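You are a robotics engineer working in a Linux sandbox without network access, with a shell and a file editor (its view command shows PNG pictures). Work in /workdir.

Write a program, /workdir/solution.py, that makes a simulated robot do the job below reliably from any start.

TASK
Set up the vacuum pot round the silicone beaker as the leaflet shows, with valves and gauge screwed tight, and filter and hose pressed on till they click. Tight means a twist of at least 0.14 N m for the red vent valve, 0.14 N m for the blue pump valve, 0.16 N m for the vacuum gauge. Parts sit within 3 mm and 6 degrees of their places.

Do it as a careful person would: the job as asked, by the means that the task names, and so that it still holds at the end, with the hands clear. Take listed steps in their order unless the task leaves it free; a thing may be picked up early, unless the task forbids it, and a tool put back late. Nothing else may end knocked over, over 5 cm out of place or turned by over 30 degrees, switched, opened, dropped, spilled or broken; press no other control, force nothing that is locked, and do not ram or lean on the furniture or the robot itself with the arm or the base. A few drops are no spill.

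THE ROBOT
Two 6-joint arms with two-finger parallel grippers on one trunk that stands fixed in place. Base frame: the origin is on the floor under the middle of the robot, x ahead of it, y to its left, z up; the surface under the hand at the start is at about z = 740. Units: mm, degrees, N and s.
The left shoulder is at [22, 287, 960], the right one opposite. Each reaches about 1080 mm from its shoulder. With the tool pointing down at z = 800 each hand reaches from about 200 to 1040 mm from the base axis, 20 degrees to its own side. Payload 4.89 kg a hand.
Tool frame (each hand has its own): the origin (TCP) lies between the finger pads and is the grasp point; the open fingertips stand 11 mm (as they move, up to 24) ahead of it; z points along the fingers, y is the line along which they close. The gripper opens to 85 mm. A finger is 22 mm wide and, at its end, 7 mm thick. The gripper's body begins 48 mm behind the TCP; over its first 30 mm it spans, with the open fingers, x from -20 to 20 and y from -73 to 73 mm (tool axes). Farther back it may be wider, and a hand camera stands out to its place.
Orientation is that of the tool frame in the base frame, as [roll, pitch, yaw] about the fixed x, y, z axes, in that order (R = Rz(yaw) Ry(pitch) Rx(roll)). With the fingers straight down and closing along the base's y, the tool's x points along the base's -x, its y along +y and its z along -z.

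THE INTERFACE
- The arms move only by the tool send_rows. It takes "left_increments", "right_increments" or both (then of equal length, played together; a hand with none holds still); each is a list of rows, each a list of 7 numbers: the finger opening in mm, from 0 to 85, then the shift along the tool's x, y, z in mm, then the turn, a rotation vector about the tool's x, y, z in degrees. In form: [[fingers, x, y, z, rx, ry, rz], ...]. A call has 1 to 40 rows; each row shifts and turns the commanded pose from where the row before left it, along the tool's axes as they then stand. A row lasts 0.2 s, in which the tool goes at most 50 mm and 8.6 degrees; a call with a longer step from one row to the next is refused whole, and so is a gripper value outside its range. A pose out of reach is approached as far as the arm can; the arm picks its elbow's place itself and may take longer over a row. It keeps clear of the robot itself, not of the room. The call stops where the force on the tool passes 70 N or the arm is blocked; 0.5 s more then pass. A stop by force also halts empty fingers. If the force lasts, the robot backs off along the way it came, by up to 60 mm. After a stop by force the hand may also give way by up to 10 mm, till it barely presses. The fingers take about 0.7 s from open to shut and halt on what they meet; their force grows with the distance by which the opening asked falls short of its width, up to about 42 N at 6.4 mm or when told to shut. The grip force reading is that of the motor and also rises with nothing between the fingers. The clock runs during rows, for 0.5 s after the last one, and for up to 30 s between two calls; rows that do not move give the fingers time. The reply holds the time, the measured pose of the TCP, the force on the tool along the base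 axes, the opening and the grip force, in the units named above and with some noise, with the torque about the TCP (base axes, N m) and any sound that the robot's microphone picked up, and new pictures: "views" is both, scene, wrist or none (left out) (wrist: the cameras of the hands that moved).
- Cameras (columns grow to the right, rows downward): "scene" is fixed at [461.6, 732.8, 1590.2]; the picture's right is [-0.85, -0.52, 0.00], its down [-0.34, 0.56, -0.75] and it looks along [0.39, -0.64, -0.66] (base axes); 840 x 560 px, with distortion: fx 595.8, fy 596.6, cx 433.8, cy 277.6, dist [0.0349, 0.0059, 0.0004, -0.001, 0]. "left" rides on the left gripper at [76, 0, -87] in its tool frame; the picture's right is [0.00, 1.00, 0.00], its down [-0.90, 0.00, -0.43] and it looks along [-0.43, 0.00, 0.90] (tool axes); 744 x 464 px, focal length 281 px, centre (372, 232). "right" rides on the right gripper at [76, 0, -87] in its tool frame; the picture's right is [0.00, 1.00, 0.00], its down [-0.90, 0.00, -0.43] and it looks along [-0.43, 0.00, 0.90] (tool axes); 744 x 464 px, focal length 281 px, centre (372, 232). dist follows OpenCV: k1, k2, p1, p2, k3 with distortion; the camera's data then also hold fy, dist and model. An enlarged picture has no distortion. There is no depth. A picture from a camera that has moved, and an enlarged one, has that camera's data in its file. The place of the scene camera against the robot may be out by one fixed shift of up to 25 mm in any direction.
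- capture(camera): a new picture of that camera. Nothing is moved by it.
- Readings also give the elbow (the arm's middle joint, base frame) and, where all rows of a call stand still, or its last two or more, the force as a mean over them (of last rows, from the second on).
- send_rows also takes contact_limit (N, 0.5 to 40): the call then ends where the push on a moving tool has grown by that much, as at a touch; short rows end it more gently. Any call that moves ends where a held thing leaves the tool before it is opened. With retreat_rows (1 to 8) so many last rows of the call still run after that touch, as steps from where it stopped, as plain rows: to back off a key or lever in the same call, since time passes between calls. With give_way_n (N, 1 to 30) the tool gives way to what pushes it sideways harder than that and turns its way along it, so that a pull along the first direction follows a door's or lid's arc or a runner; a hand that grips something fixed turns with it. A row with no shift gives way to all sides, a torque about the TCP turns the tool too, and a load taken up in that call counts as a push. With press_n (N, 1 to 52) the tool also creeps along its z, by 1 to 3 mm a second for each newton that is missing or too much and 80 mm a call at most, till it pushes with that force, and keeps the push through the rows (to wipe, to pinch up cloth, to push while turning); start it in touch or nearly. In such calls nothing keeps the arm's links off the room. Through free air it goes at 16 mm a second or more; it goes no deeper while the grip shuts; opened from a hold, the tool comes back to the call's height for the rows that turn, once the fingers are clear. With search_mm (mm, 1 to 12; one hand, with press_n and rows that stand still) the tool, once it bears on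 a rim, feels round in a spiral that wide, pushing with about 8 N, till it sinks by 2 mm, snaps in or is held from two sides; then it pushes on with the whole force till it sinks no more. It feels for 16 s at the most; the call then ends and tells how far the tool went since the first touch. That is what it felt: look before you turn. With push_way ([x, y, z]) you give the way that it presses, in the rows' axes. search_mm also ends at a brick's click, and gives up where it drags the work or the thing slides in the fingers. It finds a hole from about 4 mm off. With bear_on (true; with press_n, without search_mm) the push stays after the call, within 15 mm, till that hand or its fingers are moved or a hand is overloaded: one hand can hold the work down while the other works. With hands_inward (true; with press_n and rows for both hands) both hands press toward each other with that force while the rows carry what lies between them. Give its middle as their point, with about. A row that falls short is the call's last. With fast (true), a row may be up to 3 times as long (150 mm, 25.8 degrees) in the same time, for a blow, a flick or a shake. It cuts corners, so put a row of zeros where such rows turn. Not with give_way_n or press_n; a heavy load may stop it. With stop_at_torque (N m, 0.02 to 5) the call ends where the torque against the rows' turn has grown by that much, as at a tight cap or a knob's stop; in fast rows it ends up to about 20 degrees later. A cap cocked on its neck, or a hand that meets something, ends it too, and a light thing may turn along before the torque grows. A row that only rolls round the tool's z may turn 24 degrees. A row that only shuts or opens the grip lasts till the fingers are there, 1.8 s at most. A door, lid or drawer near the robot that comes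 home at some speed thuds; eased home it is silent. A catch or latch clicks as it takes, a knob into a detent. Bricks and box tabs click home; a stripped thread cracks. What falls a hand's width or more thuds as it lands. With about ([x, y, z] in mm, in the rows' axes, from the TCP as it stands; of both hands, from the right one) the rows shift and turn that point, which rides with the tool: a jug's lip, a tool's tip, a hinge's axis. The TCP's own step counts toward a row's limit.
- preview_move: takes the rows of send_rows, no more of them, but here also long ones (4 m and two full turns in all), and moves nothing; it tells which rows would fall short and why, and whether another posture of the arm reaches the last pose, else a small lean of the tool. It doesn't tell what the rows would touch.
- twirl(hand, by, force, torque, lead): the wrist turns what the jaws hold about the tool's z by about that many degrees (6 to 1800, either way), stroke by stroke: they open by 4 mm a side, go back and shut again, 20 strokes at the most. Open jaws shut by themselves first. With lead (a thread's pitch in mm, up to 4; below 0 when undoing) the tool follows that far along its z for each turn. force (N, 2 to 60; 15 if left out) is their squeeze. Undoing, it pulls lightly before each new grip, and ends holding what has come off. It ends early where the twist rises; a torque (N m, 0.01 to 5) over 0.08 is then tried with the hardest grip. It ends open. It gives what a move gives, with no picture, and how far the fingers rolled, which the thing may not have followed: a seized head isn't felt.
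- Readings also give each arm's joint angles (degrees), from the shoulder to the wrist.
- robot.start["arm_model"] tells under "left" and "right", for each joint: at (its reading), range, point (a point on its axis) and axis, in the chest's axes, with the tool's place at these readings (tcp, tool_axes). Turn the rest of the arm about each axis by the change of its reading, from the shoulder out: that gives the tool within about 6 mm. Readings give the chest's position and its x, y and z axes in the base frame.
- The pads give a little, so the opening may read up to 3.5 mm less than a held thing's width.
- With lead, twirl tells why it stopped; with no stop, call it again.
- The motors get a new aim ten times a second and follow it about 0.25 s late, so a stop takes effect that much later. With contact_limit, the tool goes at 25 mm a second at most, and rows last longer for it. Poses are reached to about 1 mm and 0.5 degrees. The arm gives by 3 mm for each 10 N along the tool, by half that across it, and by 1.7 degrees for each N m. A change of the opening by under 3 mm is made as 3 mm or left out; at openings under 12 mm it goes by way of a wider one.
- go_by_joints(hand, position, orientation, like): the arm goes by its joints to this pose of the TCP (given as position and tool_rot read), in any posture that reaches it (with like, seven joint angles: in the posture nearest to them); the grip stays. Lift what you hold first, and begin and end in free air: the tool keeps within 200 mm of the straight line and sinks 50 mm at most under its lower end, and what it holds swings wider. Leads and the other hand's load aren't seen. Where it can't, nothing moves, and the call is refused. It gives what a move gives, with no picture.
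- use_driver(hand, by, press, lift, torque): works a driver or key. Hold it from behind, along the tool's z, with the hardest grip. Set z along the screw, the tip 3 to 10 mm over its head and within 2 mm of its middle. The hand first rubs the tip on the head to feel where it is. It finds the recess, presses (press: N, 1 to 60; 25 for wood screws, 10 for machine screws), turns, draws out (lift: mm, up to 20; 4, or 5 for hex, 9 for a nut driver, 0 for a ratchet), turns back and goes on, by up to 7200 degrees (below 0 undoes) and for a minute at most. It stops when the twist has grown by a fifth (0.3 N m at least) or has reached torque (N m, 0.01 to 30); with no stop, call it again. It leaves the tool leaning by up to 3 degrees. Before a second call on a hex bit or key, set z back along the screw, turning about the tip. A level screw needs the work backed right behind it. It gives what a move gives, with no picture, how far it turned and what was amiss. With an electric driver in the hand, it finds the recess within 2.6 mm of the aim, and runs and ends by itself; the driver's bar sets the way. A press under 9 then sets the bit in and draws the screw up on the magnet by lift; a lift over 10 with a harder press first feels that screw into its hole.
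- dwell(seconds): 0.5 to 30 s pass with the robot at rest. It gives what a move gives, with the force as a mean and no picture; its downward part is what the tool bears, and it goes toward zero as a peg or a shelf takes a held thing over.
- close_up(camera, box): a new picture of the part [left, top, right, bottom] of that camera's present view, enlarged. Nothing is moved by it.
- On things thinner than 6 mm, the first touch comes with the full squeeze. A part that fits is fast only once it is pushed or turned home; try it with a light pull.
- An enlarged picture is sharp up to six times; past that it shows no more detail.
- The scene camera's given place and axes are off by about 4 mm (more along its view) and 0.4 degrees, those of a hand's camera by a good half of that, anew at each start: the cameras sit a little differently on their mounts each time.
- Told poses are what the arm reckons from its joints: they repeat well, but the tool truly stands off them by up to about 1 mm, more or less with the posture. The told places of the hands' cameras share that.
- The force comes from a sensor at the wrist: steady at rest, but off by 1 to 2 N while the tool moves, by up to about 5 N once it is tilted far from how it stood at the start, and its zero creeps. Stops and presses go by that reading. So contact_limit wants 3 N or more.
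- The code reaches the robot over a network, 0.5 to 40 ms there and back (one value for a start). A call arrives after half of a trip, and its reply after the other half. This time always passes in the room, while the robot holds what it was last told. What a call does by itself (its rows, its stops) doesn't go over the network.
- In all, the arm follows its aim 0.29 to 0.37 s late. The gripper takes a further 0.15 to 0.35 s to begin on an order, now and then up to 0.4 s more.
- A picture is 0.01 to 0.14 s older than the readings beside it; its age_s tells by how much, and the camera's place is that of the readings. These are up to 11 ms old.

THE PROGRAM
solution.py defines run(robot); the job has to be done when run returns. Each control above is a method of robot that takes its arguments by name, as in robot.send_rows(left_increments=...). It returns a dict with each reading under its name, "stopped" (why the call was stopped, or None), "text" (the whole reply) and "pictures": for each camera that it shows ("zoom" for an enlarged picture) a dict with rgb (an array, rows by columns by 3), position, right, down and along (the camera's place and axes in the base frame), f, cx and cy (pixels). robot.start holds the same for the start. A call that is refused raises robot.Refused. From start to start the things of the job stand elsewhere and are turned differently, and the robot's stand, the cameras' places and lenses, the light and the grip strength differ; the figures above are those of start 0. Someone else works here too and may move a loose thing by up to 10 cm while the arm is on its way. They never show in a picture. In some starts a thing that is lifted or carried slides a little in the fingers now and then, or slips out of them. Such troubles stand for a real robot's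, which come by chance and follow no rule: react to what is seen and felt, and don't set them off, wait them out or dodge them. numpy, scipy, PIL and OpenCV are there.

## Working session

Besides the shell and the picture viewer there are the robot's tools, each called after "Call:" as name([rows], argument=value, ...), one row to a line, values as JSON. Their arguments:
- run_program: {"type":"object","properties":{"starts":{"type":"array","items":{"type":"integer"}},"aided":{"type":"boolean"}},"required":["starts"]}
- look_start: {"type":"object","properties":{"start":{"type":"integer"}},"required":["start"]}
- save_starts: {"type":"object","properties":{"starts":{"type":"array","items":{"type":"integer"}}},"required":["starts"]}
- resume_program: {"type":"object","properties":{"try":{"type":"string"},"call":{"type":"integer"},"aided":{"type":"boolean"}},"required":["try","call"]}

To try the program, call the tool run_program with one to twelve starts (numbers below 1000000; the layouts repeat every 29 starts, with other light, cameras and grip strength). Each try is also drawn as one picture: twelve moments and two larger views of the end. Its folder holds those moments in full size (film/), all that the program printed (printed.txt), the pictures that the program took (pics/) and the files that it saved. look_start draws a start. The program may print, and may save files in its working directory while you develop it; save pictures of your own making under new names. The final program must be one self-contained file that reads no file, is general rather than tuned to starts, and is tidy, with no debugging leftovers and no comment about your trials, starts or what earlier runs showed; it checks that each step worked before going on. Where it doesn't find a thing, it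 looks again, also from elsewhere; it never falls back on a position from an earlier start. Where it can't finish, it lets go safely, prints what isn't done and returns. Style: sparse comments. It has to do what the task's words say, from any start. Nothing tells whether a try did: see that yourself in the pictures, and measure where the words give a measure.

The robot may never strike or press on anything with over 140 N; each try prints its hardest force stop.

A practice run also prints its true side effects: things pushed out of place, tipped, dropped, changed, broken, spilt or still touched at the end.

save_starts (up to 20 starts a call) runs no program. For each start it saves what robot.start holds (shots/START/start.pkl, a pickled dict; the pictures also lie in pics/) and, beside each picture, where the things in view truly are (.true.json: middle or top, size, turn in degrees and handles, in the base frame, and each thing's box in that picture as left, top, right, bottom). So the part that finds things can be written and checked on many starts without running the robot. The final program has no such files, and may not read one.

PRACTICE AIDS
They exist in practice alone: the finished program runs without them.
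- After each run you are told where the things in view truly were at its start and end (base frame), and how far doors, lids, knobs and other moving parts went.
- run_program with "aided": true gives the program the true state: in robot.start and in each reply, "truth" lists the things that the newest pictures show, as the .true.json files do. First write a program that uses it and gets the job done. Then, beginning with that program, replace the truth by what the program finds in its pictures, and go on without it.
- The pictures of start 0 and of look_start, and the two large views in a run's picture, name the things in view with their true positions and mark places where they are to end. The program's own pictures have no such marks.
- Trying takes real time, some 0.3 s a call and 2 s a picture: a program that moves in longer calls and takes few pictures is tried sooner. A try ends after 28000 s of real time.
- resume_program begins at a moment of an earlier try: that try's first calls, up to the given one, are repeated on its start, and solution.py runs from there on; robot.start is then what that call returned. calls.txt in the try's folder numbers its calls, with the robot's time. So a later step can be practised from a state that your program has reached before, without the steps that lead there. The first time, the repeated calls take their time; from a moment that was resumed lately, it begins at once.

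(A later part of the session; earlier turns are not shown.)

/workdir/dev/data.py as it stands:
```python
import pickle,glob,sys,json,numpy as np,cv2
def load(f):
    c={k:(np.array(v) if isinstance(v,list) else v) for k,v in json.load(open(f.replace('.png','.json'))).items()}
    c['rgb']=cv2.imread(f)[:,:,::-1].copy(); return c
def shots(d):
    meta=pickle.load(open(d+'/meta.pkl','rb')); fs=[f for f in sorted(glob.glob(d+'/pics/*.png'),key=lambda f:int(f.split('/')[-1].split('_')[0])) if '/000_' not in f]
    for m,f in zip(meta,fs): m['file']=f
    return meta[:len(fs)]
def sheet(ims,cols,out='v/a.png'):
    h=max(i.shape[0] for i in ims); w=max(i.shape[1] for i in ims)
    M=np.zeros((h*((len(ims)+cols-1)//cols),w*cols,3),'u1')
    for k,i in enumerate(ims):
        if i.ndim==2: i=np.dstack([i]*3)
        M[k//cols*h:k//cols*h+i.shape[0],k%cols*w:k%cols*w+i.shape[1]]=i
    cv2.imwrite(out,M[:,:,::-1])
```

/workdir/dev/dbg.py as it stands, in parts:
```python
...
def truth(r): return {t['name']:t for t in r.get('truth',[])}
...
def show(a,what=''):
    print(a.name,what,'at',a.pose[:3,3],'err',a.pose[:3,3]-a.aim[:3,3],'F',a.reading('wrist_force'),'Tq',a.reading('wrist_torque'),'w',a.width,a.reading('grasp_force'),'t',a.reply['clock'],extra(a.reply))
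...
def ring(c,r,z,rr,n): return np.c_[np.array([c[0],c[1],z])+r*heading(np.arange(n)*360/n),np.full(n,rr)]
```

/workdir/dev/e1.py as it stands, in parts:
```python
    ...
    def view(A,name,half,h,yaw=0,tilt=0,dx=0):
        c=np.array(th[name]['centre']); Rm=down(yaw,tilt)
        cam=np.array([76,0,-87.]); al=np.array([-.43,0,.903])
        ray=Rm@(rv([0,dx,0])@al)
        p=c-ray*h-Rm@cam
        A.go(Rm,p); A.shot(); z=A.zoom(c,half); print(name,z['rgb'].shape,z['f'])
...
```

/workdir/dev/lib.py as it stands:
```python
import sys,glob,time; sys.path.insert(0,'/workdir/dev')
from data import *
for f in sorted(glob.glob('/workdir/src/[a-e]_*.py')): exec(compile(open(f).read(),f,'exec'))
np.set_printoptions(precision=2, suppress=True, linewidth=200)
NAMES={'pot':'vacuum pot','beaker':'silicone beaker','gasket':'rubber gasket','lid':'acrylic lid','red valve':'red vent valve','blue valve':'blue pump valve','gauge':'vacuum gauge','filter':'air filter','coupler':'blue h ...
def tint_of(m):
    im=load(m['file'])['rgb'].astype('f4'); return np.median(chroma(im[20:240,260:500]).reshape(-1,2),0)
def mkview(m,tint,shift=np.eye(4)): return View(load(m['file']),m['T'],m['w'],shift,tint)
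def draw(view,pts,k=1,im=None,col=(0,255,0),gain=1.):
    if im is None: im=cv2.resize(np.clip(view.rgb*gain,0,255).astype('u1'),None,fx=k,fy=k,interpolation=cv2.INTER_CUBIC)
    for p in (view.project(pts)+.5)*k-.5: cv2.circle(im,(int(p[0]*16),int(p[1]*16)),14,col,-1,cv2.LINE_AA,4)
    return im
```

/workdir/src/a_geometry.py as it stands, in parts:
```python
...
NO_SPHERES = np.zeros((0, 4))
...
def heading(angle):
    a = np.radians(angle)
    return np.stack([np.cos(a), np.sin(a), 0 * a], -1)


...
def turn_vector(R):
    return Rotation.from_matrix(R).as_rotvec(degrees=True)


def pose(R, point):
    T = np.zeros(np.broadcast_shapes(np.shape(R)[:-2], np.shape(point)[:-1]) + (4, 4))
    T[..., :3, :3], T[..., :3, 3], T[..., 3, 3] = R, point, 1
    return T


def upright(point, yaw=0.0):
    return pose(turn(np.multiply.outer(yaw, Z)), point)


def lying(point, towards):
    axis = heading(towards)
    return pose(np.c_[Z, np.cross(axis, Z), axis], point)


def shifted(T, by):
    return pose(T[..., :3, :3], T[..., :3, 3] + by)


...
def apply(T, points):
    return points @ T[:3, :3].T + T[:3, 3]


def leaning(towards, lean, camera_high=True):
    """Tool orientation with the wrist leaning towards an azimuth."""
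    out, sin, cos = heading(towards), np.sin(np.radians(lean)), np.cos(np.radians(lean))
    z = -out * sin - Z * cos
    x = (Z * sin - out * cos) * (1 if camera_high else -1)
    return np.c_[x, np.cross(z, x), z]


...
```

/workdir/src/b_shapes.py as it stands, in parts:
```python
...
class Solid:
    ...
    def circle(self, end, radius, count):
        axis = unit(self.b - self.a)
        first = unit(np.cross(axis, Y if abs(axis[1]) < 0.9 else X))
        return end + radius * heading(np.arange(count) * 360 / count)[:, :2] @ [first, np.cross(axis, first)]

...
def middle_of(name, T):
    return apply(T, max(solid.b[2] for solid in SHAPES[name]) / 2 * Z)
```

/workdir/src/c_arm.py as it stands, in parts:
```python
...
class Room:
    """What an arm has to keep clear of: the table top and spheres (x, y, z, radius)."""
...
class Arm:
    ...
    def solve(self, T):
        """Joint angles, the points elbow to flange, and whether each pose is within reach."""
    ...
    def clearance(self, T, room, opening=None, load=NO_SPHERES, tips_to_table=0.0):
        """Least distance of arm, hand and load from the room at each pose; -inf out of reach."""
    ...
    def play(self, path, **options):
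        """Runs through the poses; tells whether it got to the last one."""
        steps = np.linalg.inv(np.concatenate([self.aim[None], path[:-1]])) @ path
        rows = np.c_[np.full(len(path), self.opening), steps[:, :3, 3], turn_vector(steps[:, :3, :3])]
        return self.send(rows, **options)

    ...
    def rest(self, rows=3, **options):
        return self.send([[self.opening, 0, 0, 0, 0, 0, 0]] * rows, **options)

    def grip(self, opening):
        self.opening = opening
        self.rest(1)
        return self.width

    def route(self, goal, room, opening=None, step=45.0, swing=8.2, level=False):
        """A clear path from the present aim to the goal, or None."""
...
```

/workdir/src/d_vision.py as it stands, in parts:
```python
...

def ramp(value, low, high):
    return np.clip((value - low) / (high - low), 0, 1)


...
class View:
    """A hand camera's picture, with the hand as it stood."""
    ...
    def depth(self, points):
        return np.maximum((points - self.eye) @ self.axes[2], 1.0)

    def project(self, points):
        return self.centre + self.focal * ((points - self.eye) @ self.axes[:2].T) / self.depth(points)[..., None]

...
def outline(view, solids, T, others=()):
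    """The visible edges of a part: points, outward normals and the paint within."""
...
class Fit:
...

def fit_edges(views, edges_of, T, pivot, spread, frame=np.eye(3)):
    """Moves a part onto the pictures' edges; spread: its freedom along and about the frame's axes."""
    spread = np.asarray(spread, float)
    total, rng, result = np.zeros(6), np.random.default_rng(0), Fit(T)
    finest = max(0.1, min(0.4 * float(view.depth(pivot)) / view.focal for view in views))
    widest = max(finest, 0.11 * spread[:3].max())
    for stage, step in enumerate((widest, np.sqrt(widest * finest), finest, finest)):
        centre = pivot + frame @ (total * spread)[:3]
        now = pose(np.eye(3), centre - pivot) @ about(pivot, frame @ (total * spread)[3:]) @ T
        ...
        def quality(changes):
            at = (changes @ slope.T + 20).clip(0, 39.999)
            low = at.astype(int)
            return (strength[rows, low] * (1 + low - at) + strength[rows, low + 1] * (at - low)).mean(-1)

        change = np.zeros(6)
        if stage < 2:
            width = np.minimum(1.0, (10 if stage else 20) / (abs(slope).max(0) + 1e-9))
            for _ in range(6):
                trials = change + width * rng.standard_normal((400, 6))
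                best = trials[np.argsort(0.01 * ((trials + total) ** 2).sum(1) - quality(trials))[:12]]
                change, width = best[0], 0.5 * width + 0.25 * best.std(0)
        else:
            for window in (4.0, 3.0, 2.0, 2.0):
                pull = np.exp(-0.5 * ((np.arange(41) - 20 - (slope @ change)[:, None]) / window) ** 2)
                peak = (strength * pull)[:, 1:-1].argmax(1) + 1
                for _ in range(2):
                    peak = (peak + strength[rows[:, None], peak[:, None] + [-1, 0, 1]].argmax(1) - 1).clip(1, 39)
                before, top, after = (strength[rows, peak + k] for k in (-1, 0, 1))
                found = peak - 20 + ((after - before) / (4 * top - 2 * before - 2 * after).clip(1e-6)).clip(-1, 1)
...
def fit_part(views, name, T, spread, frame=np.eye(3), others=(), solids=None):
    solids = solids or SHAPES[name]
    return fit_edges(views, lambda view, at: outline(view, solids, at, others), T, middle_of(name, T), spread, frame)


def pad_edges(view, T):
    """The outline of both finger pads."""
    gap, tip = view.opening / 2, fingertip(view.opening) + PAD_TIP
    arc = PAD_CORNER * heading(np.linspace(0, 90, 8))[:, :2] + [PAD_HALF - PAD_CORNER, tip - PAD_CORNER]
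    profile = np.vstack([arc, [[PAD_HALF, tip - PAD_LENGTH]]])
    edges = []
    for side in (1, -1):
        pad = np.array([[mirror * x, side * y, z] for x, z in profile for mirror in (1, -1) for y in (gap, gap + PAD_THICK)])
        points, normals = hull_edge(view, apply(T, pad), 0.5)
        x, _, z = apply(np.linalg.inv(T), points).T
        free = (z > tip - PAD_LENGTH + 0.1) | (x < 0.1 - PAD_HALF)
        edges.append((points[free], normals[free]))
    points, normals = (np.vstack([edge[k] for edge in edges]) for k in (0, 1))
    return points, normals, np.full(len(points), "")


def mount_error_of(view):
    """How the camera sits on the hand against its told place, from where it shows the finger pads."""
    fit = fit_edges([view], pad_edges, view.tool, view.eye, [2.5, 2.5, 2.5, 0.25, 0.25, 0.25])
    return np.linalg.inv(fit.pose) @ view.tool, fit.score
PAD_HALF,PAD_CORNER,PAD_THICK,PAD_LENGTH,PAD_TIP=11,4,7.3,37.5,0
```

View /workdir/v/a.png

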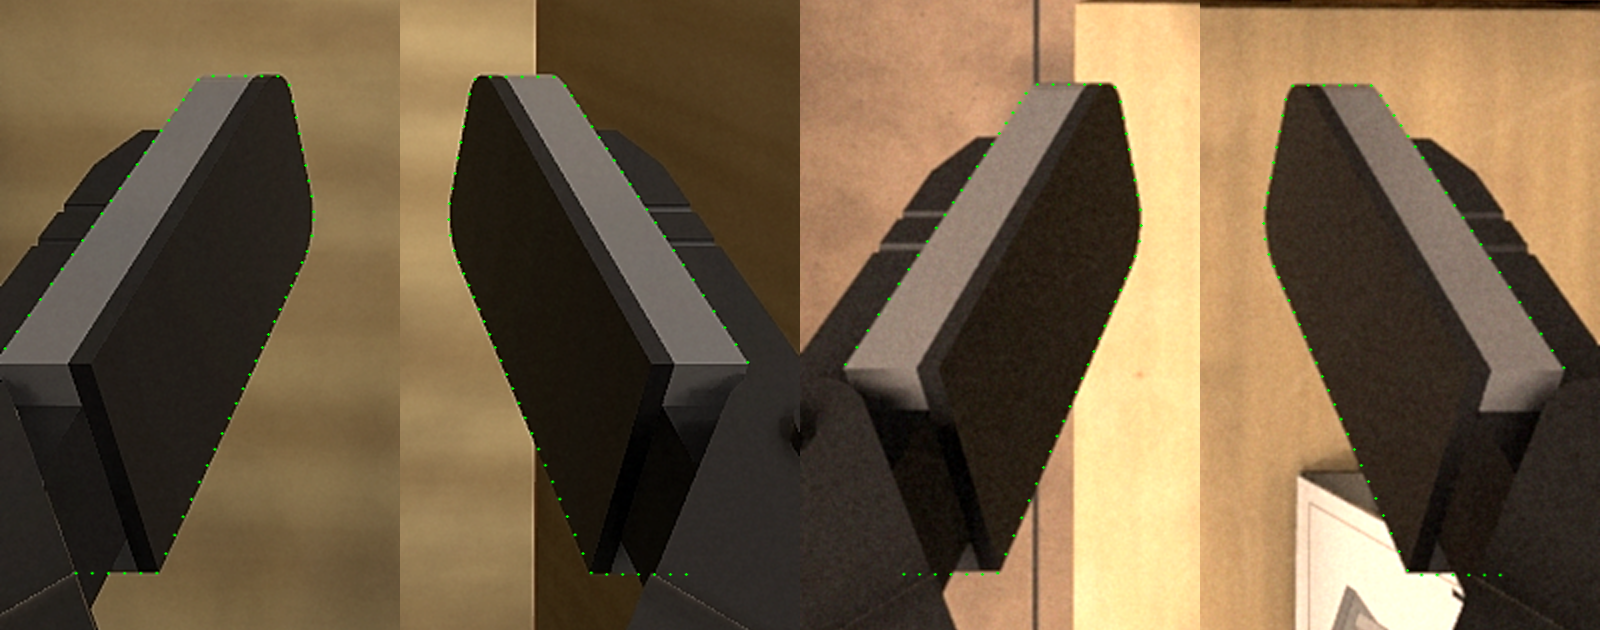

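```bash
cd /workdir; python - <<'E'
s=open('src/d_vision.py').read()
s=s.replace('PAD_HALF,PAD_CORNER,PAD_THICK,PAD_LENGTH,PAD_TIP=11,4,7.3,37.5,0\n','')
s=s.replace('''def ramp(value''','''PAD_HALF, PAD_CORNER, PAD_THICK, PAD_LENGTH = 10.45, 3.5, 7.25, 37.5


def ramp(value''')
s=s.replace(' + PAD_TIP','')
s=s.replace('''    fit = fit_edges([view], pad_edges, view.tool, view.eye, [2.5, 2.5, 2.5, 0.25, 0.25, 0.25])
''','''    fit = best(fit_edges([view], pad_edges, shifted(view.tool, 2.5 * np.array(start)), view.eye, [5, 5, 5, 0.3, 0.3, 0.3])
               for start in product((-1, 1), repeat=3))
''')
s=s.replace('''def fit_edges(views''','''def best(fits):
    return max(fits, key=lambda fit: fit.score, default=Fit(np.eye(4)))


def fit_edges(views''')
s=s.replace('''                best = trials[np.argsort(0.01 * ((trials + total) ** 2).sum(1) - quality(trials))[:12]]
                change, width = best[0], 0.5 * width + 0.25 * best.std(0)''','''                elite = trials[np.argsort(0.01 * ((trials + total) ** 2).sum(1) - quality(trials))[:12]]
                change, width = elite[0], 0.5 * width + 0.25 * elite.std(0)''')
s=s.replace("shifted(view.tool, 2.5 * np.array(start)), view.eye,","shifted(view.tool, 2.5 * np.array(start)), view.eye + 2.5 * np.array(start),")
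open('src/d_vision.py','w').write(s)
E
cat > dev/t_fing3.py <<'E'
from lib import *
tip=np.array([0,0,11.])
V=[mkview(m,np.zeros(2)) for d in sorted(glob.glob('runs/020_*')) for m in shots(d) if m['label']=='fingers']
t=time.time(); R=[mount_error_of(v) for v in V]; print(time.time()-t)
E=np.array([np.r_[apply(e,tip)-tip,turn_vector(e[:3,:3]),s] for e,s in R]); print(E[16],E.mean(0),E.std(0),E[:,6].min())
V=[]
for k in range(29):
    st=pickle.load(open(f'shots/{k}/start.pkl','rb'))
    for n in ('left','right'):
        T=pose(Rotation.from_euler('xyz',st[n+'_tool_rot'],degrees=True).as_matrix(),st[n+'_position'])
        V.append(View(st['pictures'][n],T,st[n+'_gripper_width'],np.eye(4),np.zeros(2)))
R=[mount_error_of(v) for v in V]
E=np.array([np.r_[apply(e,tip)-tip,turn_vector(e[:3,:3]),s] for e,s in R]); print(E.mean(0),E.std(0),np.sort(E[:,6])); g=E[:,6]>.55; print(g.sum(),E[g].mean(0),E[g].std(0))
E
python dev/t_fing3.py
python - <<'E'
import json,numpy as np
N={'vacuum pot':'pot','silicone beaker':'bk','red vent valve':'rv','blue pump valve':'bv','vacuum gauge':'ga','air filter':'fi','blue hose coupler':'co'}
B=np.array([[60,420],[60,-420]])
for k in range(29):
    t={x['name']:x for x in json.load(open(f'/workdir/shots/{k}/pics/000_scene.true.json'))['things']}
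    print(k,' '.join(f"{s}({int(t[n]['centre'][0])},{int(t[n]['centre'][1])}|{int(np.linalg.norm(B-t[n]['centre'][:2],axis=1).min())})"+(str(int(t[n]['yaw'])) if s=='pot' else '') for n,s in N.items() if n in t))
E
```

```text
12.639854669570923
[-0.87 -4.    7.69  0.02 -0.02  0.08  0.68] [ 0.04 -0.23  1.3   0.04 -0.01 -0.03  0.72] [1.4  1.63 2.97 0.08 0.03 0.07 0.04] 0.6361260658477519
[-0.48  0.24  1.38 -0.    0.01 -0.01  0.63] [1.69 1.41 2.74 0.07 0.02 0.06 0.05] [0.51 0.53 0.53 0.55 0.55 0.56 0.56 0.56 0.57 0.58 0.58 0.58 0.59 0.59 0.59 0.6  0.6  0.6  0.6  0.61 0.62 0.62 0.62 0.62 0.62 0.62 0.62 0.62 0.62 0.62 0.63 0.63 0.63 0.64 0.64 0.64 0.64 0.64 0.64
 0.65 0.65 0.65 0.66 0.66 0.67 0.67 0.67 0.67 0.68 0.68 0.68 0.69 0.69 0.7  0.7  0.7  0.7  0.71]
53 [-0.5   0.2   1.47  0.    0.01 -0.01  0.63] [1.7  1.43 2.77 0.07 0.02 0.07 0.04]
0 pot(787,30|825)-92 bk(633,115|649) rv(940,-144|922) bv(616,-77|653) ga(893,-247|850) fi(719,-233|685) co(766,-227|731)
1 pot(652,29|709)-94 bk(695,-183|677) rv(735,-248|696) bv(598,-200|581) ga(929,-165|905) fi(872,-280|823) co(858,-42|882)
2 pot(792,34|827)-90 bk(638,-177|627) rv(712,-257|672) bv(978,-198|944) ga(654,24|713) fi(633,-60|676) co(814,-261|770)
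3 pot(735,8|790)-166 bk(652,-176|640) rv(648,-256|610) bv(1023,-75|1022) ga(751,-224|718) fi(891,-252|847) co(921,-196|889)
4 pot(743,59|772)-94 bk(584,-144|592) rv(756,-207|727) bv(604,-2|686) ga(922,-97|920) fi(673,-194|653) co(672,-125|679)
5 pot(655,30|711)-89 bk(809,-69|827) rv(740,212|711) bv(609,-211|587) ga(941,-84|942) fi(939,-186|909) co(827,46|853)
6 pot(663,104|680)179 bk(636,-45|687) rv(604,-195|588) bv(538,-108|570) ga(625,-127|636) fi(766,-40|801) co(922,-41|941)
7 pot(651,28|709)20 bk(713,-190|692) rv(567,-266|529) bv(627,-174|618) ga(965,-186|934) fi(833,29|866) co(842,-254|799)
8 pot(812,23|850)-89 bk(611,-84|645) rv(666,157|660) bv(977,-171|950) ga(670,11|734) fi(764,-223|731) co(780,-148|769)
9 pot(775,30|814)-90 bk(641,-236|609) rv(786,-186|762) bv(654,-43|703) ga(716,-134|715) fi(775,-117|776) co(753,-252|713)
10 pot(687,171|674)71 bk(999,-142|979) rv(688,-221|658) bv(861,32|890) ga(711,-55|746) fi(634,-42|687) co(876,-204|844)
11 pot(670,39|719)95 bk(666,-156|661) rv(815,-259|771) bv(586,-250|552) ga(933,-110|926) fi(909,11|942) co(890,-243|848)
12 pot(807,85|818)91 bk(661,-118|672) rv(635,-211|611) bv(661,21|721) ga(755,-156|743) fi(927,-163|904) co(962,-83|962)
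13 pot(724,61|754)-89 bk(630,-121|643) rv(724,-182|705) bv(568,149|575) ga(924,-189|894) fi(559,-186|551) co(618,-199|600)
14 pot(725,80|746)-90 bk(709,-118|715) rv(557,-168|557) bv(555,-221|533) ga(899,-94|900) fi(709,-194|687) co(597,4|679)
15 pot(745,75|766)-93 bk(692,-157|684) rv(606,158|605) bv(607,29|672) ga(894,-180|867) fi(581,-156|584) co(959,-44|974)
16 pot(718,180|700)-93 bk(639,8|710) rv(713,3|774) bv(758,-71|780) ga(863,81|871) fi(758,-152|747) co(690,-137|690)
17 pot(736,67|762)-95 bk(598,-140|606) rv(797,-236|759) bv(599,120|616) ga(881,-204|848) fi(680,-121|688) co(873,-79|881)
18 pot(737,23|784)-97 bk(804,-269|759) rv(605,92|636) bv(574,-264|537) ga(711,-165|699) fi(653,-218|626) co(582,-85|620)
19 pot(705,84|727)-93 bk(649,-98|671) rv(795,-210|764) bv(739,-130|738) ga(595,-200|578) fi(666,-193|647) co(909,-174|883)
20 pot(783,33|820)-87 bk(630,100|653) rv(777,-177|757) bv(688,-210|662) ga(862,-222|826) fi(931,-215|894) co(714,-143|710)
21 pot(775,30|814)-90 bk(634,-18|700) rv(791,-218|758) bv(634,58|678) ga(640,-92|666) fi(718,-202|693) co(935,-69|942)
22 pot(715,24|765)-90 bk(790,-291|741) rv(576,-51|634) bv(669,-172|657) ga(743,-172|726) fi(839,-54|860) co(598,-186|586)
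23 pot(759,57|787)-89 bk(613,114|632) rv(598,14|674) bv(626,-66|667) ga(978,-142|959) fi(588,-200|572) co(674,-186|657)
24 pot(697,100|712)-1 bk(673,-131|677) rv(832,-202|802) bv(954,-78|957) ga(885,-174|860) co(762,-201|735)
25 pot(794,27|832)-86 bk(665,-166|656) rv(954,-227|914) bv(646,67|684) ga(654,-75|686) fi(839,-262|794) co(642,-246|607)
26 pot(780,27|820)-91 bk(636,-40|690) rv(609,-280|566) bv(743,-144|736) ga(769,-229|734) fi(625,-142|629) co(961,-48|974)
27 pot(725,130|725)-90 bk(566,258|531) rv(594,69|639) bv(645,-173|635) ga(738,-28|783) fi(621,-77|657) co(736,-102|747)
28 pot(726,23|775)-92 bk(657,-166|648) rv(583,-136|595) bv(590,4|673) ga(681,-255|642) fi(788,-266|744) co(858,-259|814)
```

```bash
cd /workdir; cat >> dev/lib.py <<'E'
def run_views(d):
    ms=shots(d); err={}; tint={}
    for m in ms:
        if m['label']=='fingers' and m['arm'] not in err: err[m['arm']]=mount_error_of(mkview(m,np.zeros(2)))[0]
        if m['label'][0] in 'LR' and m['arm'] not in tint: tint[m['arm']]=tint_of(m)
    for m in ms: m['view']=mkview(m,tint[m['arm']],err[m['arm']])
    return ms
def crop(view,P,half,size=400,gain=1.,pts=None):
    c=view.project(P); k=size/(2*half*view.focal/view.depth(P))
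    M=np.array([[k,0,size/2-k*c[0]],[0,k,size/2-k*c[1]]])
    im=cv2.warpAffine(np.clip(view.rgb*gain,0,255).astype('u1'),M,(size,size),flags=cv2.INTER_CUBIC)
    if pts is not None:
        for p in view.project(pts)*k+M[:,2]: cv2.circle(im,(int(p[0]*16),int(p[1]*16)),16,(0,255,0),-1,cv2.LINE_AA,4)
    return im
E
cat > dev/t_fit.py <<'E'
from lib import *
ims=[]
for d in sys.argv[1:]:
  ms=run_views('runs/020_start'+d)
  for n in ('red valve','blue valve','filter','coupler','gauge','beaker'):
    for m in ms:
        if m['label']!=NAMES[n]: continue
        t=m['truth'][NAMES[n]]; v=m['view']; c=np.array(t['centre']); L=max(s.b[2] for s in SHAPES[n]); fits=[]; t0=time.time()
        if t['tilt']<20:
            for y in (range(0,360,30) if n=='coupler' else [0]): fits.append(fit_part([v],n,upright([c[0],c[1],878],y),[4,4,1,0,0,15]))
        else:
            for a in range(4):
                for roll in ((90,-90) if n=='coupler' else (0,)):
                    az=t['yaw']+90*a; r=max(s.ra for s in SHAPES[n])
                    T=lying(np.array([c[0],c[1],878+r])-L/2*heading(az),az)@upright(0*Z,roll)
                    if roll: T=shifted(T,-5.5*T[:3,0])
                    fits.append(fit_part([v],n,T,[4,4,1,0,0,10]))
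        f=best(fits); print(d,n,np.sort([x.score for x in fits])[::-1],f.count,middle_of(n,f.pose)-c,round(time.time()-t0,2))
        ims.append(crop(v,middle_of(n,f.pose),33 if n!='beaker' else 60,330,1.3,outline(v,SHAPES[n],f.pose)[0]))
sheet(ims,6)
E
python dev/t_fit.py 29 30 31
```

```text
29 red valve [0.34 0.19 0.13 0.11] 199 [1.02 0.69 0.2 ] 0.28
29 blue valve [0.3  0.2  0.15 0.15] 182 [ 1.23 -0.25  0.24] 0.3
29 filter [0.44 0.14 0.1  0.08] 117 [0.95 0.58 0.52] 0.18
29 coupler [0.35 0.21 0.2  0.19 0.15 0.15 0.14 0.12] 163 [ 5.61 -0.51  1.49] 0.47
29 gauge [0.39] 310 [0.75 0.35 0.81] 0.11
29 beaker [0.33] 343 [-0.62  0.6   0.32] 0.11
30 red valve [0.33 0.2  0.19 0.18] 182 [0.23 0.79 0.2 ] 0.28
30 blue valve [0.35 0.23 0.15 0.15] 175 [-0.39  0.46  0.25] 0.31
30 filter [0.44 0.19 0.11 0.1 ] 123 [-0.27  1.05  0.46] 0.2
30 coupler [0.3  0.3  0.22 0.22 0.21 0.21 0.2  0.2  0.2  0.19 0.18 0.14] 153 [-1.07 -4.64 -0.18] 0.74
30 gauge [0.37] 316 [0.12 0.87 0.79] 0.11
30 beaker [0.3] 328 [-0.71  1.01  0.34] 0.09
31 red valve [0.3  0.19 0.15 0.15] 181 [0.86 0.7  0.27] 0.23
31 blue valve [0.27 0.13 0.11 0.06] 195 [1.18 0.17 0.29] 0.25
31 filter [0.3  0.13 0.06 0.05] 133 [1.13 0.84 0.48] 0.16
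31 coupler [0.26 0.17 0.16 0.16 0.15 0.12 0.12 0.1 ] 156 [-3.23 -2.61  0.46] 0.41
31 gauge [0.4] 326 [1.17 1.46 0.77] 0.09
31 beaker [0.31] 339 [0.61 0.72 0.23] 0.07
```

View /workdir/v/a.png

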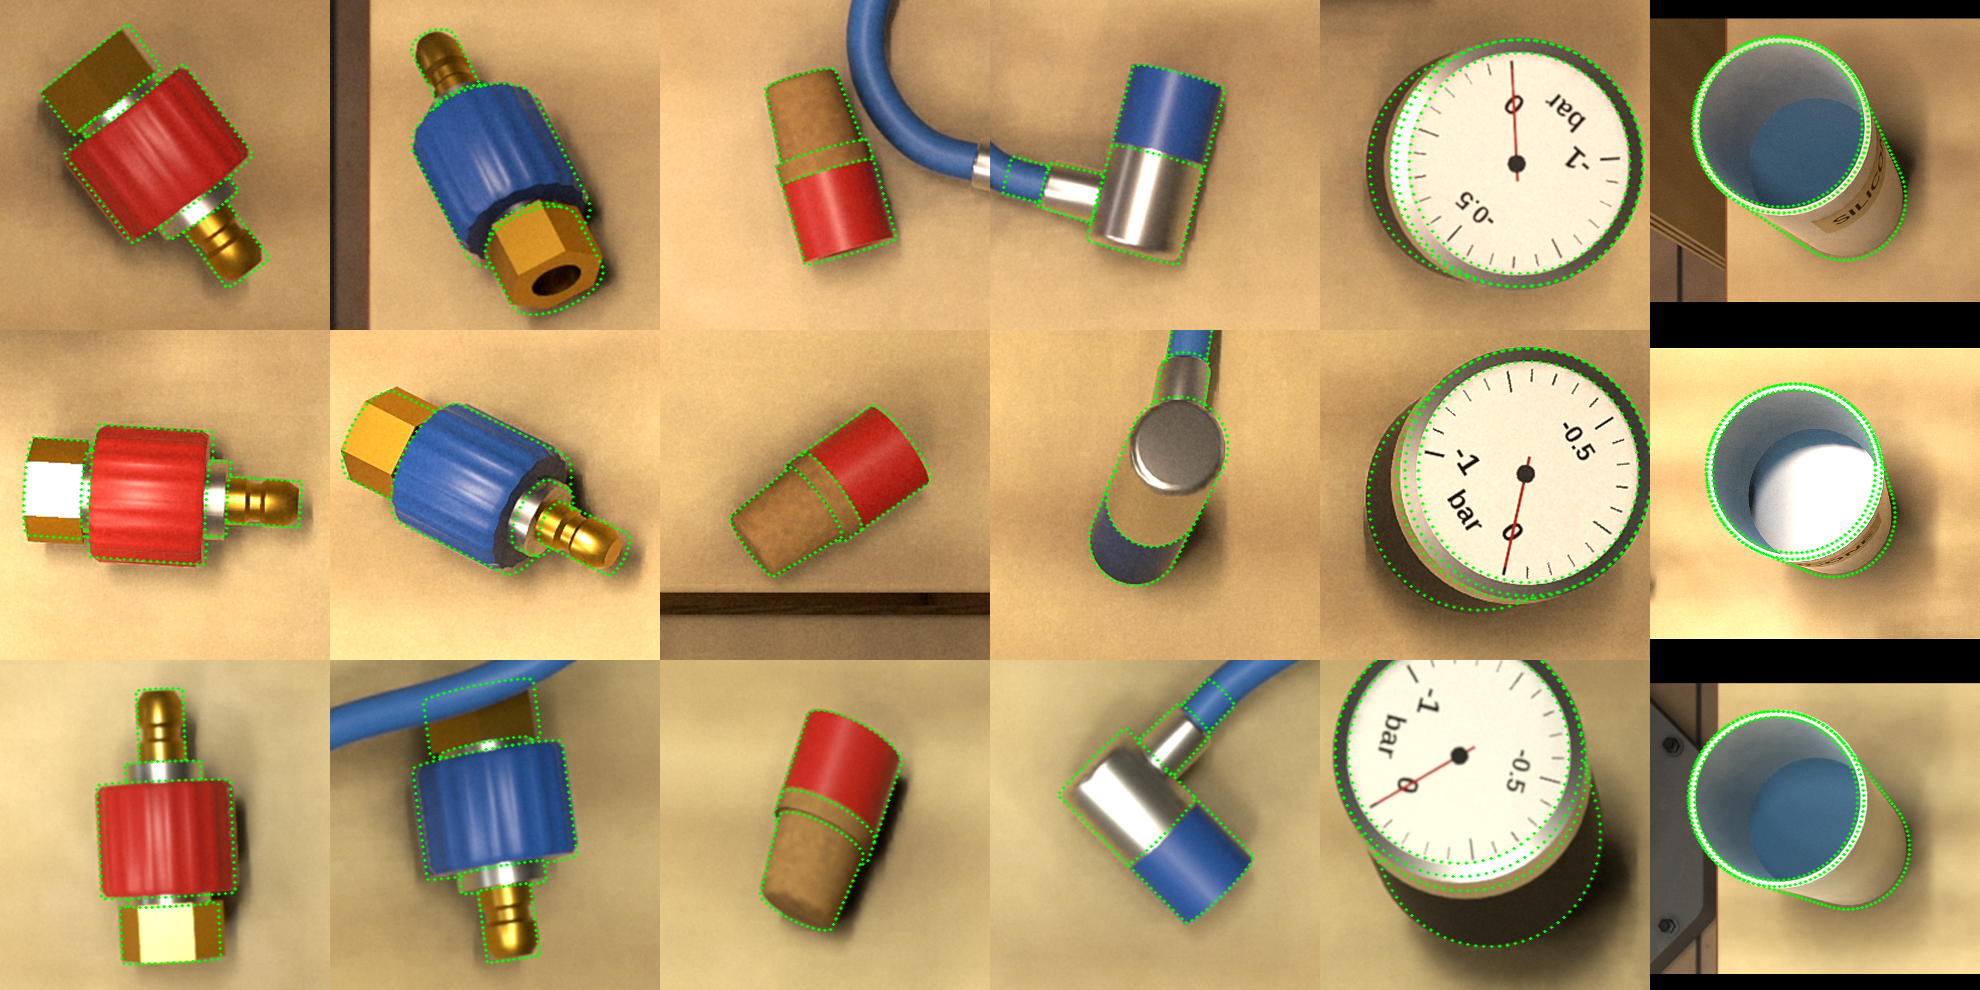

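```bash
cd /workdir; cat > dev/e16.py <<'E'
import pickle
def run(robot):
    A={n:Arm(robot,n) for n in ('left','right')}; meta=[]; T={}
    def shot(a,label):
        r=robot.capture(camera=a.name); t=truth(r); T.update(t); meta.append(dict(label=label,arm=a.name,T=a.pose,w=a.width,truth=dict(T))); return r['pictures'][a.name],t
    def zoom(a,label,box):
        robot.close_up(camera=a.name,box=[int(v) for v in box]); meta.append(dict(label=label,arm=a.name,T=a.pose,w=a.width,truth=dict(T)))
    def go(a,G,room):
        p=a.route(G,room)
        if p is None: return False
        ok=a.play(p); a.rest(2)
        if not ok: show(a)
        return ok
    L,R=A['left'],A['right']; high=Room(878+130,NO_SPHERES); T.update(truth(robot.start))
    for a,p,k in ((L,(740,490,1180),'L1'),(R,(740,-290,1180),'R1')):
        go(a,pose(leaning(90*a.side,25),p),high); shot(a,k)
        for w in (85,55,25,85):
            a.grip(w); a.rest(3); zoom(a,'fingers',(186,205,558,437))
    room=Room(878,np.vstack([ring(T['vacuum pot']['centre'],70,950,45,12),ring(T['silicone beaker']['centre'],0,930,45,1)]+[[[1040,y,z,60]] for y in range(-300,500,60) for z in (920,1000,1080)]))
    def look(a,name,P,az,lean,high,dist,half):
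        R_=leaning(az,lean,high); along=R_@[-.43,0,.903]; G=pose(R_,np.array(P)-dist*along-R_@[76,0,-87])
        if a.clearance(G[None],room)[0]<12 or not go(a,G,room): print('no',name,az,lean,end='; '); return
        h=min(230,281*half/dist); zoom(a,name,(372-1.6*h,232-h,372+1.6*h,232+h))
    c=lambda n:np.array(T[n]['centre'])
    for az,lean,hi in ((180,25,1),(90,25,1),(135,60,1),(200,60,1),(180,45,0),(100,45,0),(0,0,1),(180,0,1),(90,0,1),(-90,0,1)): look(L,'lid',c('acrylic lid'),az,lean,hi,200,100)
    for az,lean,hi in ((170,25,1),(170,60,1),(150,45,0)): look(L,'gasket',c('rubber gasket'),az,lean,hi,220,115)
    for az,lean,hi in ((150,25,1),(150,60,1),(130,45,0)): look(L,'pot',c('vacuum pot')+[0,0,20],az,lean,hi,270,135)
    for az,lean,hi in ((150,25,1),(150,60,1),(150,45,0)): look(L,'beaker',c('silicone beaker'),az,lean,hi,210,55)
    go(L,pose(leaning(90,25),(640,490,1180)),room)
    for n in ('vacuum gauge','red vent valve','blue pump valve','air filter','blue hose coupler'):
        for az,lean,hi in ((190,25,1),(220,60,1),(200,45,0)): look(R,n,c(n),az,lean,hi,190 if not hi else 160,33)
    pickle.dump(meta,open('meta.pkl','wb'))
E
cat src/a_geometry.py src/c_arm.py dev/dbg.py dev/e16.py > solution.py
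```

```text
(no output)
```

Call:
run_program(starts=[0,9,21], aided=true)

```text
start 0: the program ran to its end; ended at 191 s after 112 calls; force stops 0; side effects: none; picture: runs/021_start0/film.png
truly, at the start (base frame, mm): vacuum pot middle [787.0, 30.0, 929.0], turned -92.0 degrees; silicone beaker middle [633.0, 115.0, 918.0], turned 71.0 degrees; rubber gasket middle [940.0, 270.0, 887.0], turned -90.0 degrees; acrylic lid middle [712.0, 385.0, 899.0], turned -22.0 degrees; red vent valve middle [940.0, -144.0, 891.0], turned 129.0 degrees; blue pump valve middle [616.0, -77.0, 891.0], turned -62.0 degrees; vacuum gauge middle [893.0, -247.0, 897.0], turned 138.0 degrees; air filter middle [719.0, -233.0, 887.0], turned 106.0 degrees; blue hose coupler middle [766.0, -227.0, 886.0], turned 166.0 degrees; gauge block middle [855.0, -170.0, 885.0], turned -90.0 degrees
truly, at the end (base frame, mm): vacuum pot middle [787.0, 30.0, 929.0], turned -92.0 degrees; silicone beaker middle [633.0, 115.0, 918.0], turned 71.0 degrees; rubber gasket middle [940.0, 270.0, 887.0], turned -90.0 degrees; acrylic lid middle [712.0, 385.0, 899.0], turned -22.0 degrees; red vent valve middle [940.0, -144.0, 891.0], turned 129.0 degrees; vacuum gauge middle [893.0, -247.0, 897.0], turned 139.0 degrees; air filter middle [719.0, -233.0, 887.0], turned 106.0 degrees; blue hose coupler middle [766.0, -227.0, 886.0], turned 166.0 degrees; gauge block middle [855.0, -170.0, 885.0], turned -90.0 degrees; long mould wall middle [806.0, -430.0, 777.0], turned 0.0 degrees; blue vacuum hose middle [910.0, -70.0, 887.0]; notched mould wall middle [806.0, -480.0, 777.0], turned 0.0 degrees; wall rack middle [806.0, -505.0, 750.0], turned -90.0 degrees; bark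 pattern middle [666.0, -540.0, 749.0], turned -84.0 degrees; vacuum pump middle [1100.0, -124.0, 944.0], turned -87.0 degrees
left  at [644.2 373.9 953.9] err [ 0.  -0.1 -0.2] F [0.8 1.  0.6] Tq [-0.15  0.1   0.05] w 85.1 0.1 t 48.8 []
no lid 200 60; no lid 180 0; no gasket 170 60; no vacuum gauge 190 25; no red vent valve 190 25; no blue pump valve 220 60; no air filter 190 25; no blue hose coupler 190 25;

start 9: the program ran to its end; ended at 137 s after 82 calls; force stops 0; side effects: none; picture: runs/021_start9/film.png
truly, at the start (base frame, mm): vacuum pot middle [775.0, 30.0, 929.0], turned -90.0 degrees; silicone beaker middle [641.0, -236.0, 918.0], turned 56.0 degrees; rubber gasket middle [935.0, 277.0, 887.0], turned -87.0 degrees; acrylic lid middle [688.0, 327.0, 899.0], turned 116.0 degrees; red vent valve middle [786.0, -186.0, 891.0], turned -151.0 degrees; blue pump valve middle [654.0, -43.0, 891.0], turned -99.0 degrees; vacuum gauge middle [716.0, -134.0, 897.0], turned -67.0 degrees; air filter middle [775.0, -117.0, 887.0], turned 101.0 degrees; blue hose coupler middle [753.0, -252.0, 887.0], turned 61.0 degrees
truly, at the end (base frame, mm): vacuum pot middle [775.0, 30.0, 929.0], turned -90.0 degrees; silicone beaker middle [641.0, -236.0, 918.0], turned 56.0 degrees; rubber gasket middle [935.0, 277.0, 887.0], turned -87.0 degrees; acrylic lid middle [688.0, 327.0, 899.0], turned 116.0 degrees; red vent valve middle [786.0, -186.0, 891.0], turned -151.0 degrees; blue pump valve middle [654.0, -43.0, 891.0], turned -99.0 degrees; vacuum gauge middle [716.0, -134.0, 897.0], turned -67.0 degrees; air filter middle [775.0, -117.0, 887.0], turned 101.0 degrees; blue hose coupler middle [753.0, -252.0, 887.0], turned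 61.0 degrees; gauge block middle [855.0, -170.0, 885.0], turned -90.0 degrees; blue vacuum hose middle [948.0, -177.0, 885.0]
no lid 180 25; left  at [619.5 315.  954.7] err [ 0.   0.  -0.1] F [ 2.4 -2.5 -1.5] Tq [0.45 0.18 0.33] w 85.1 0.0 t 44.8 []
no lid 200 60; no lid 180 0; no gasket 170 60; no beaker 150 60; no vacuum gauge 190 25; no vacuum gauge 220 60; no vacuum gauge 200 45; no red vent valve 190 25; no red vent valve 220 60; no red vent valve 200 45; no blue pump valve 220 60; no air filter 190 25; no air filter 220 60; no air filter 200 45; no blue hose coupler 190 25; no blue hose coupler 220 60; no blue hose coupler 200 45;

start 21: the program ran to its end; ended at 145 s after 91 calls; force stops 0; side effects: none; picture: runs/021_start21/film.png
truly, at the start (base frame, mm): vacuum pot middle [775.0, 30.0, 929.0], turned -90.0 degrees; silicone beaker middle [634.0, -18.0, 918.0], turned -86.0 degrees; rubber gasket middle [927.0, 286.0, 887.0], turned -90.0 degrees; acrylic lid middle [718.0, 272.0, 899.0], turned -176.0 degrees; red vent valve middle [791.0, -218.0, 891.0], turned -83.0 degrees; blue pump valve middle [634.0, 58.0, 891.0], turned 27.0 degrees; vacuum gauge middle [640.0, -92.0, 897.0], turned 174.0 degrees; air filter middle [718.0, -202.0, 887.0], turned -4.0 degrees; blue hose coupler middle [935.0, -69.0, 887.0], turned -102.0 degrees
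truly, at the end (base frame, mm): vacuum pot middle [775.0, 30.0, 929.0], turned -90.0 degrees; silicone beaker middle [634.0, -18.0, 918.0], turned -86.0 degrees; rubber gasket middle [927.0, 286.0, 887.0], turned -90.0 degrees; acrylic lid middle [718.0, 272.0, 899.0], turned -176.0 degrees; red vent valve middle [791.0, -218.0, 891.0], turned -83.0 degrees; blue pump valve middle [634.0, 58.0, 891.0], turned 27.0 degrees; vacuum gauge middle [640.0, -92.0, 897.0], turned 174.0 degrees; air filter middle [718.0, -202.0, 887.0], turned -4.0 degrees; blue hose coupler middle [935.0, -69.0, 887.0], turned -102.0 degrees; gauge block middle [855.0, -170.0, 885.0], turned -90.0 degrees; long mould wall middle [806.0, -430.0, 777.0], turned 0.0 degrees; notched mould wall middle [806.0, -480.0, 777.0], turned 0.0 degrees; wall rack middle [806.0, -505.0, 750.0], turned -90.0 degrees; vacuum pump middle [1099.0, -119.0, 944.0], turned -109.0 degrees; blue vacuum hose middle [997.0, 62.0, 887.0]
no lid 180 25; left  at [649.2 259.  991. ] err [ 0.3  0.1 -0.7] F [ 0.1  1.2 -0.3] Tq [ 0.   -0.06 -0.11] w 84.8 0.1 t 43.5 []
no lid 200 60; no lid 180 0; no gasket 170 60; no beaker 150 25; no beaker 150 60; no vacuum gauge 190 25; no red vent valve 190 25; no blue pump valve 190 25; no blue pump valve 220 60; no blue pump valve 200 45; no air filter 190 25; no blue hose coupler 190 25; no blue hose coupler 220 60; no blue hose coupler 200 45;
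```

```bash
cd /workdir; python - <<'E'
import pickle
st=pickle.load(open('shots/0/start.pkl','rb'))
print(st['arm_model']['left']['range'],st['arm_model']['right']['range'])
E
grep -n -i "reach\|short" runs/021_start*/calls.txt | cut -c1-600 | head; sed -n 18,30p runs/021_start0/calls.txt | cut -c1-300
```

```text
[[-170.0, 170.0], [-95.0, 112.0], [0.0, 0.0], [2.0, 164.0], [-66.0, 273.0], [-170.0, 170.0], [-175.0, 175.0]] [[-170.0, 170.0], [-95.0, 112.0], [0.0, 0.0], [2.0, 164.0], [-66.0, 273.0], [-170.0, 170.0], [-175.0, 175.0]]
18 19.1 s capture
19 20.0 s send_rows
20 21.3 s send_rows
21 21.3 s close_up
22 22.8 s send_rows
23 24.1 s send_rows
24 24.1 s close_up
25 25.6 s send_rows
26 26.9 s send_rows
27 26.9 s close_up
28 28.6 s send_rows
29 29.9 s send_rows
30 29.9 s close_up
```

```bash
cd /workdir; cat > dev/t_cal.py <<'E'
from lib import *
tip=np.array([0,0,11.])
for d in sorted(glob.glob('runs/021_*')):
    for m in shots(d):
        if m['label']=='fingers':
            v=mkview(m,np.zeros(2)); e,s=mount_error_of(v)
            print(d[-2:],m['arm'],m['w'],np.r_[apply(e,tip)-tip,turn_vector(e[:3,:3])],round(s,2))
E
python dev/t_cal.py
```

```text
t0 left 85.1 [ 1.82 -1.99 -0.14  0.05  0.01  0.  ] 0.71
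t0 left 55.1 [ 1.82 -1.98 -0.23  0.02 -0.02  0.02] 0.67
t0 left 25.2 [ 1.63 -1.99 -0.21 -0.   -0.   -0.01] 0.53
t0 left 85.1 [ 1.89 -1.99 -0.25  0.05 -0.02  0.01] 0.72
t0 right 85.1 [-3.17  0.43  3.24  0.07 -0.04 -0.04] 0.72
t0 right 55.1 [-3.09  0.51  3.05 -0.01 -0.04 -0.07] 0.64
t0 right 25.2 [-2.64  0.58  2.41  0.   -0.05 -0.05] 0.54
t0 right 85.1 [-3.09  0.44  3.1   0.08 -0.03 -0.04] 0.73
21 left 85.3 [-1.45  0.04  3.21  0.22 -0.04 -0.12] 0.71
21 left 55.1 [-1.2   0.18  3.59  0.14  0.   -0.06] 0.68
21 left 25.2 [-0.84  0.16  2.93  0.01  0.    0.  ] 0.58
21 left 85.3 [-1.01  0.12  3.1   0.27 -0.03 -0.15] 0.7
21 right 85.3 [-0.48 -3.11  0.76  0.16 -0.   -0.06] 0.75
21 right 55.1 [-0.51 -3.06  0.86  0.08 -0.   -0.08] 0.68
21 right 25.2 [ 0.08 -3.03  0.18  0.06 -0.03 -0.05] 0.54
21 right 84.8 [-0.61 -3.08  0.93  0.15  0.   -0.05] 0.75
t9 left 85.1 [-1.74  1.09 -0.04  0.   -0.07  0.02] 0.72
t9 left 55.3 [-1.46  0.99 -0.45 -0.02 -0.05  0.02] 0.7
t9 left 25.2 [-1.21  1.04 -0.83  0.03 -0.03  0.  ] 0.59
t9 left 85.1 [-1.73  1.09 -0.04  0.   -0.04  0.02] 0.72
t9 right 85.1 [ 1.17 -0.92 -4.88 -0.04 -0.05  0.02] 0.71
t9 right 55.3 [ 1.52 -0.89 -5.34 -0.02 -0.03 -0.03] 0.66
t9 right 25.2 [ 2.23 -0.87 -3.96  0.02 -0.02 -0.08] 0.54
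t9 right 84.8 [ 1.3  -0.92 -4.93 -0.03 -0.04  0.02] 0.71
```

```bash
cd /workdir; grep -n " 4[0-9]\.[0-9] s\| 3[5-9]\.[0-9] s" runs/021_start0/calls.txt; sed -i "s/        if not ok: show(a)/        if not ok: show(a); print(a.reply['text'],a.solve(p)[0].round(0).tolist(),a.solve(a.pose[None])[0]); raise SystemExit/" dev/e16.py; sed -i "s/^        for w in (85,55,25,85):/        for w in ():/; s/h=min(230,281\*half\/dist); zoom/return; zoom/" dev/e16.py; cat src/a_geometry.py src/c_arm.py dev/dbg.py dev/e16.py > solution.py
```

```text
34:34 36.8 s send_rows
35:35 37.8 s send_rows
36:36 37.9 s close_up
37:37 40.0 s send_rows
38:38 41.0 s send_rows
39:39 41.1 s close_up
40:40 47.8 s send_rows
41:41 48.8 s send_rows
```

Call:
run_program(starts=[0], aided=true)

```text
start 0: the program ran to its end; ended at 27 s after 14 calls; force stops 0; side effects: none; picture: runs/022_start0/film.png
truly, at the start (base frame, mm): vacuum pot middle [787.0, 30.0, 929.0], turned -92.0 degrees; silicone beaker middle [633.0, 115.0, 918.0], turned 71.0 degrees; rubber gasket middle [940.0, 270.0, 887.0], turned -90.0 degrees; acrylic lid middle [712.0, 385.0, 899.0], turned -22.0 degrees; red vent valve middle [940.0, -144.0, 891.0], turned 129.0 degrees; blue pump valve middle [616.0, -77.0, 891.0], turned -62.0 degrees; vacuum gauge middle [893.0, -247.0, 897.0], turned 138.0 degrees; air filter middle [719.0, -233.0, 887.0], turned 106.0 degrees; blue hose coupler middle [766.0, -227.0, 886.0], turned 166.0 degrees; gauge block middle [855.0, -170.0, 885.0], turned -90.0 degrees
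truly, at the end (base frame, mm): vacuum pot middle [787.0, 30.0, 929.0], turned -92.0 degrees; silicone beaker middle [633.0, 115.0, 918.0], turned 71.0 degrees; rubber gasket middle [940.0, 270.0, 887.0], turned -90.0 degrees; acrylic lid middle [712.0, 385.0, 899.0], turned -22.0 degrees; red vent valve middle [940.0, -144.0, 891.0], turned 129.0 degrees; blue pump valve middle [616.0, -77.0, 891.0], turned -62.0 degrees; vacuum gauge middle [893.0, -247.0, 897.0], turned 138.0 degrees; air filter middle [719.0, -233.0, 887.0], turned 106.0 degrees; blue hose coupler middle [766.0, -227.0, 886.0], turned 166.0 degrees; gauge block middle [855.0, -170.0, 885.0], turned -90.0 degrees; blue vacuum hose middle [910.0, -70.0, 887.0]; long mould wall middle [806.0, -430.0, 777.0], turned 0.0 degrees
left  at [644.1 373.6 953.8] err [-0.1 -0.1 -0.3] F [1.2 0.8 0.9] Tq [-0.16  0.15  0.1 ] w 85.1 0.0 t 27.2 []
clock: 27.2
left_position: [644.1, 373.6, 953.8]
left_tool_rot: [-179.8, -60.1, 77.1]
left_wrist_force: [1.2, 0.8, 0.9]
left_mean force: [1.02, 0.81, 1.11]
left_wrist_torque: [-0.16, 0.15, 0.1]
left_gripper_width: 85.1
left_grasp_force: 0.0
left_joint angles: [12.0, 26.8, 0.0, 106.2, 134.3, 150.1, -91.6]
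left_elbow: [246.1, 373.1, 1339.2]
right_position: [739.9, -289.5, 1179.6]
right_tool_rot: [-179.9, -25.0, 89.9]
right_wrist_force: [0.3, 0.9, -0.8]
right_mean force: [0.07, 0.76, -0.89]
right_wrist_torque: [-0.11, 0.08, 0.01]
right_gripper_width: 85.1
right_grasp_force: 0.0
right_joint angles: [-9.0, 25.1, 0.0, 55.8, 76.8, 65.4, 80.2]
right_elbow: [239.1, -440.7, 1345.0]
left joints allow a turn about the tool's z of: [0.0, -120.0]
chest position: [0.1, -0.1, 960.0]
chest axes: [[1.0, 0.0, 0.0], [0.0, 1.0, 0.0], [0.0, 0.0, 1.0]] [[-37.0, 17.0, 121.0, 138.0, 30.0, 90.0], [-36.0, 18.0, 115.0, 120.0, 31.0, 75.0], [-35.0, 20.0, 108.0, 104.0, 33.0, 62.0], [-34.0, 23.0, 101.0, 91.0, 37.0, 51.0], [-33.0, 27.0, 94.0, 81.0, 41.0, 42.0], [-31.0, 30.0, 87.0, 72.0, 45.0, 35.0], [-30.0, 34.0, 81.0, 65.0, 50.0, 29.0], [-28.0, 37.0, 74.0, 59.0, 55.0, 24.0], [-25.0, 41.0, 68.0, 54.0, 60.0, 20.0], [-23.0, 44.0, 62.0, 50.0, 65.0, 16.0], [-21.0, 47.0, 57.0, 46.0, 70.0, 12.0], [-19.0, 49.0, 52.0, 43.0, 75.0, 9.0], [-16.0, 51.0, 48.0, 40.0, 80.0, 6.0], [-14.0, 53.0, 45.0, 38.0, 85.0, 3.0], [-12.0, 54.0, 42.0, 37.0, 90.0, 0.0], [-9.0, 55.0, 41.0, 36.0, 95.0, -3.0], [-7.0, 55.0, 41.0, 37.0, 100.0, -6.0], [-5.0, 54.0, 43.0, 38.0, 105.0, -9.0], [-3.0, 53.0, 46.0, 41.0, 110.0, -12.0], [-1.0, 51.0, 49.0, 44.0, 115.0, -16.0], [2.0, 48.0, 54.0, 48.0, 120.0, -20.0], [3.0, 46.0, 59.0, 53.0, 125.0, -24.0], [5.0, 43.0, 65.0, 59.0, 130.0, -29.0], [7.0, 40.0, 72.0, 66.0, 135.0, -35.0], [8.0, 36.0, 78.0, 75.0, 139.0, -43.0], [10.0, 33.0, 85.0, 86.0, 144.0, -52.0], [11.0, 30.0, 93.0, 99.0, 147.0, -63.0], [11.0, 28.0, 100.0, 116.0, 149.0, -76.0], [12.0, 27.0, 106.0, 134.0, 150.0, -92.0], [12.0, 26.0, 112.0, 153.0, 149.0, -108.0], [11.0, 27.0, 116.0, 170.0, 146.0, -123.0], [10.0, 27.0, 120.0, 184.0, 141.0, -135.0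], [9.0, 26.0, 123.0, 195.0, 134.0, -146.0], [6.0, 26.0, 126.0, 204.0, 126.0, -155.0], [3.0, 25.0, 129.0, 210.0, 117.0, -163.0], [-0.0, 24.0, 132.0, 215.0, 107.0, -170.0]] [[ 11.97  26.77 106.18 134.16 150.09 -91.51]]
```

```bash
cd /workdir; python - <<'E'
s=open('dev/e16.py').read()
s=s.replace("ok=a.play(p); a.rest(2)","""steps=np.linalg.inv(np.concatenate([a.aim[None],p[:-1]]))@p; rows=np.c_[np.full(len(p),85),steps[:,:3,3],turn_vector(steps[:,:3,:3])][:40].tolist()
        pv=robot.preview_move(**{a.name+'_increments':rows}); ok=a.play(p)""").replace("print(a.reply['text'],a.solve(p)[0].round(0).tolist(),a.solve(a.pose[None])[0])","print(a.reply['stopped'],[l for l in a.reply['text'].split('\\n') if not l.startswith(('left_','right_','chest'))],pv)")
open('dev/e16b.py','w').write(s)
E
cat src/a_geometry.py src/c_arm.py dev/dbg.py dev/e16b.py > solution.py
```

```text
(no output)
```

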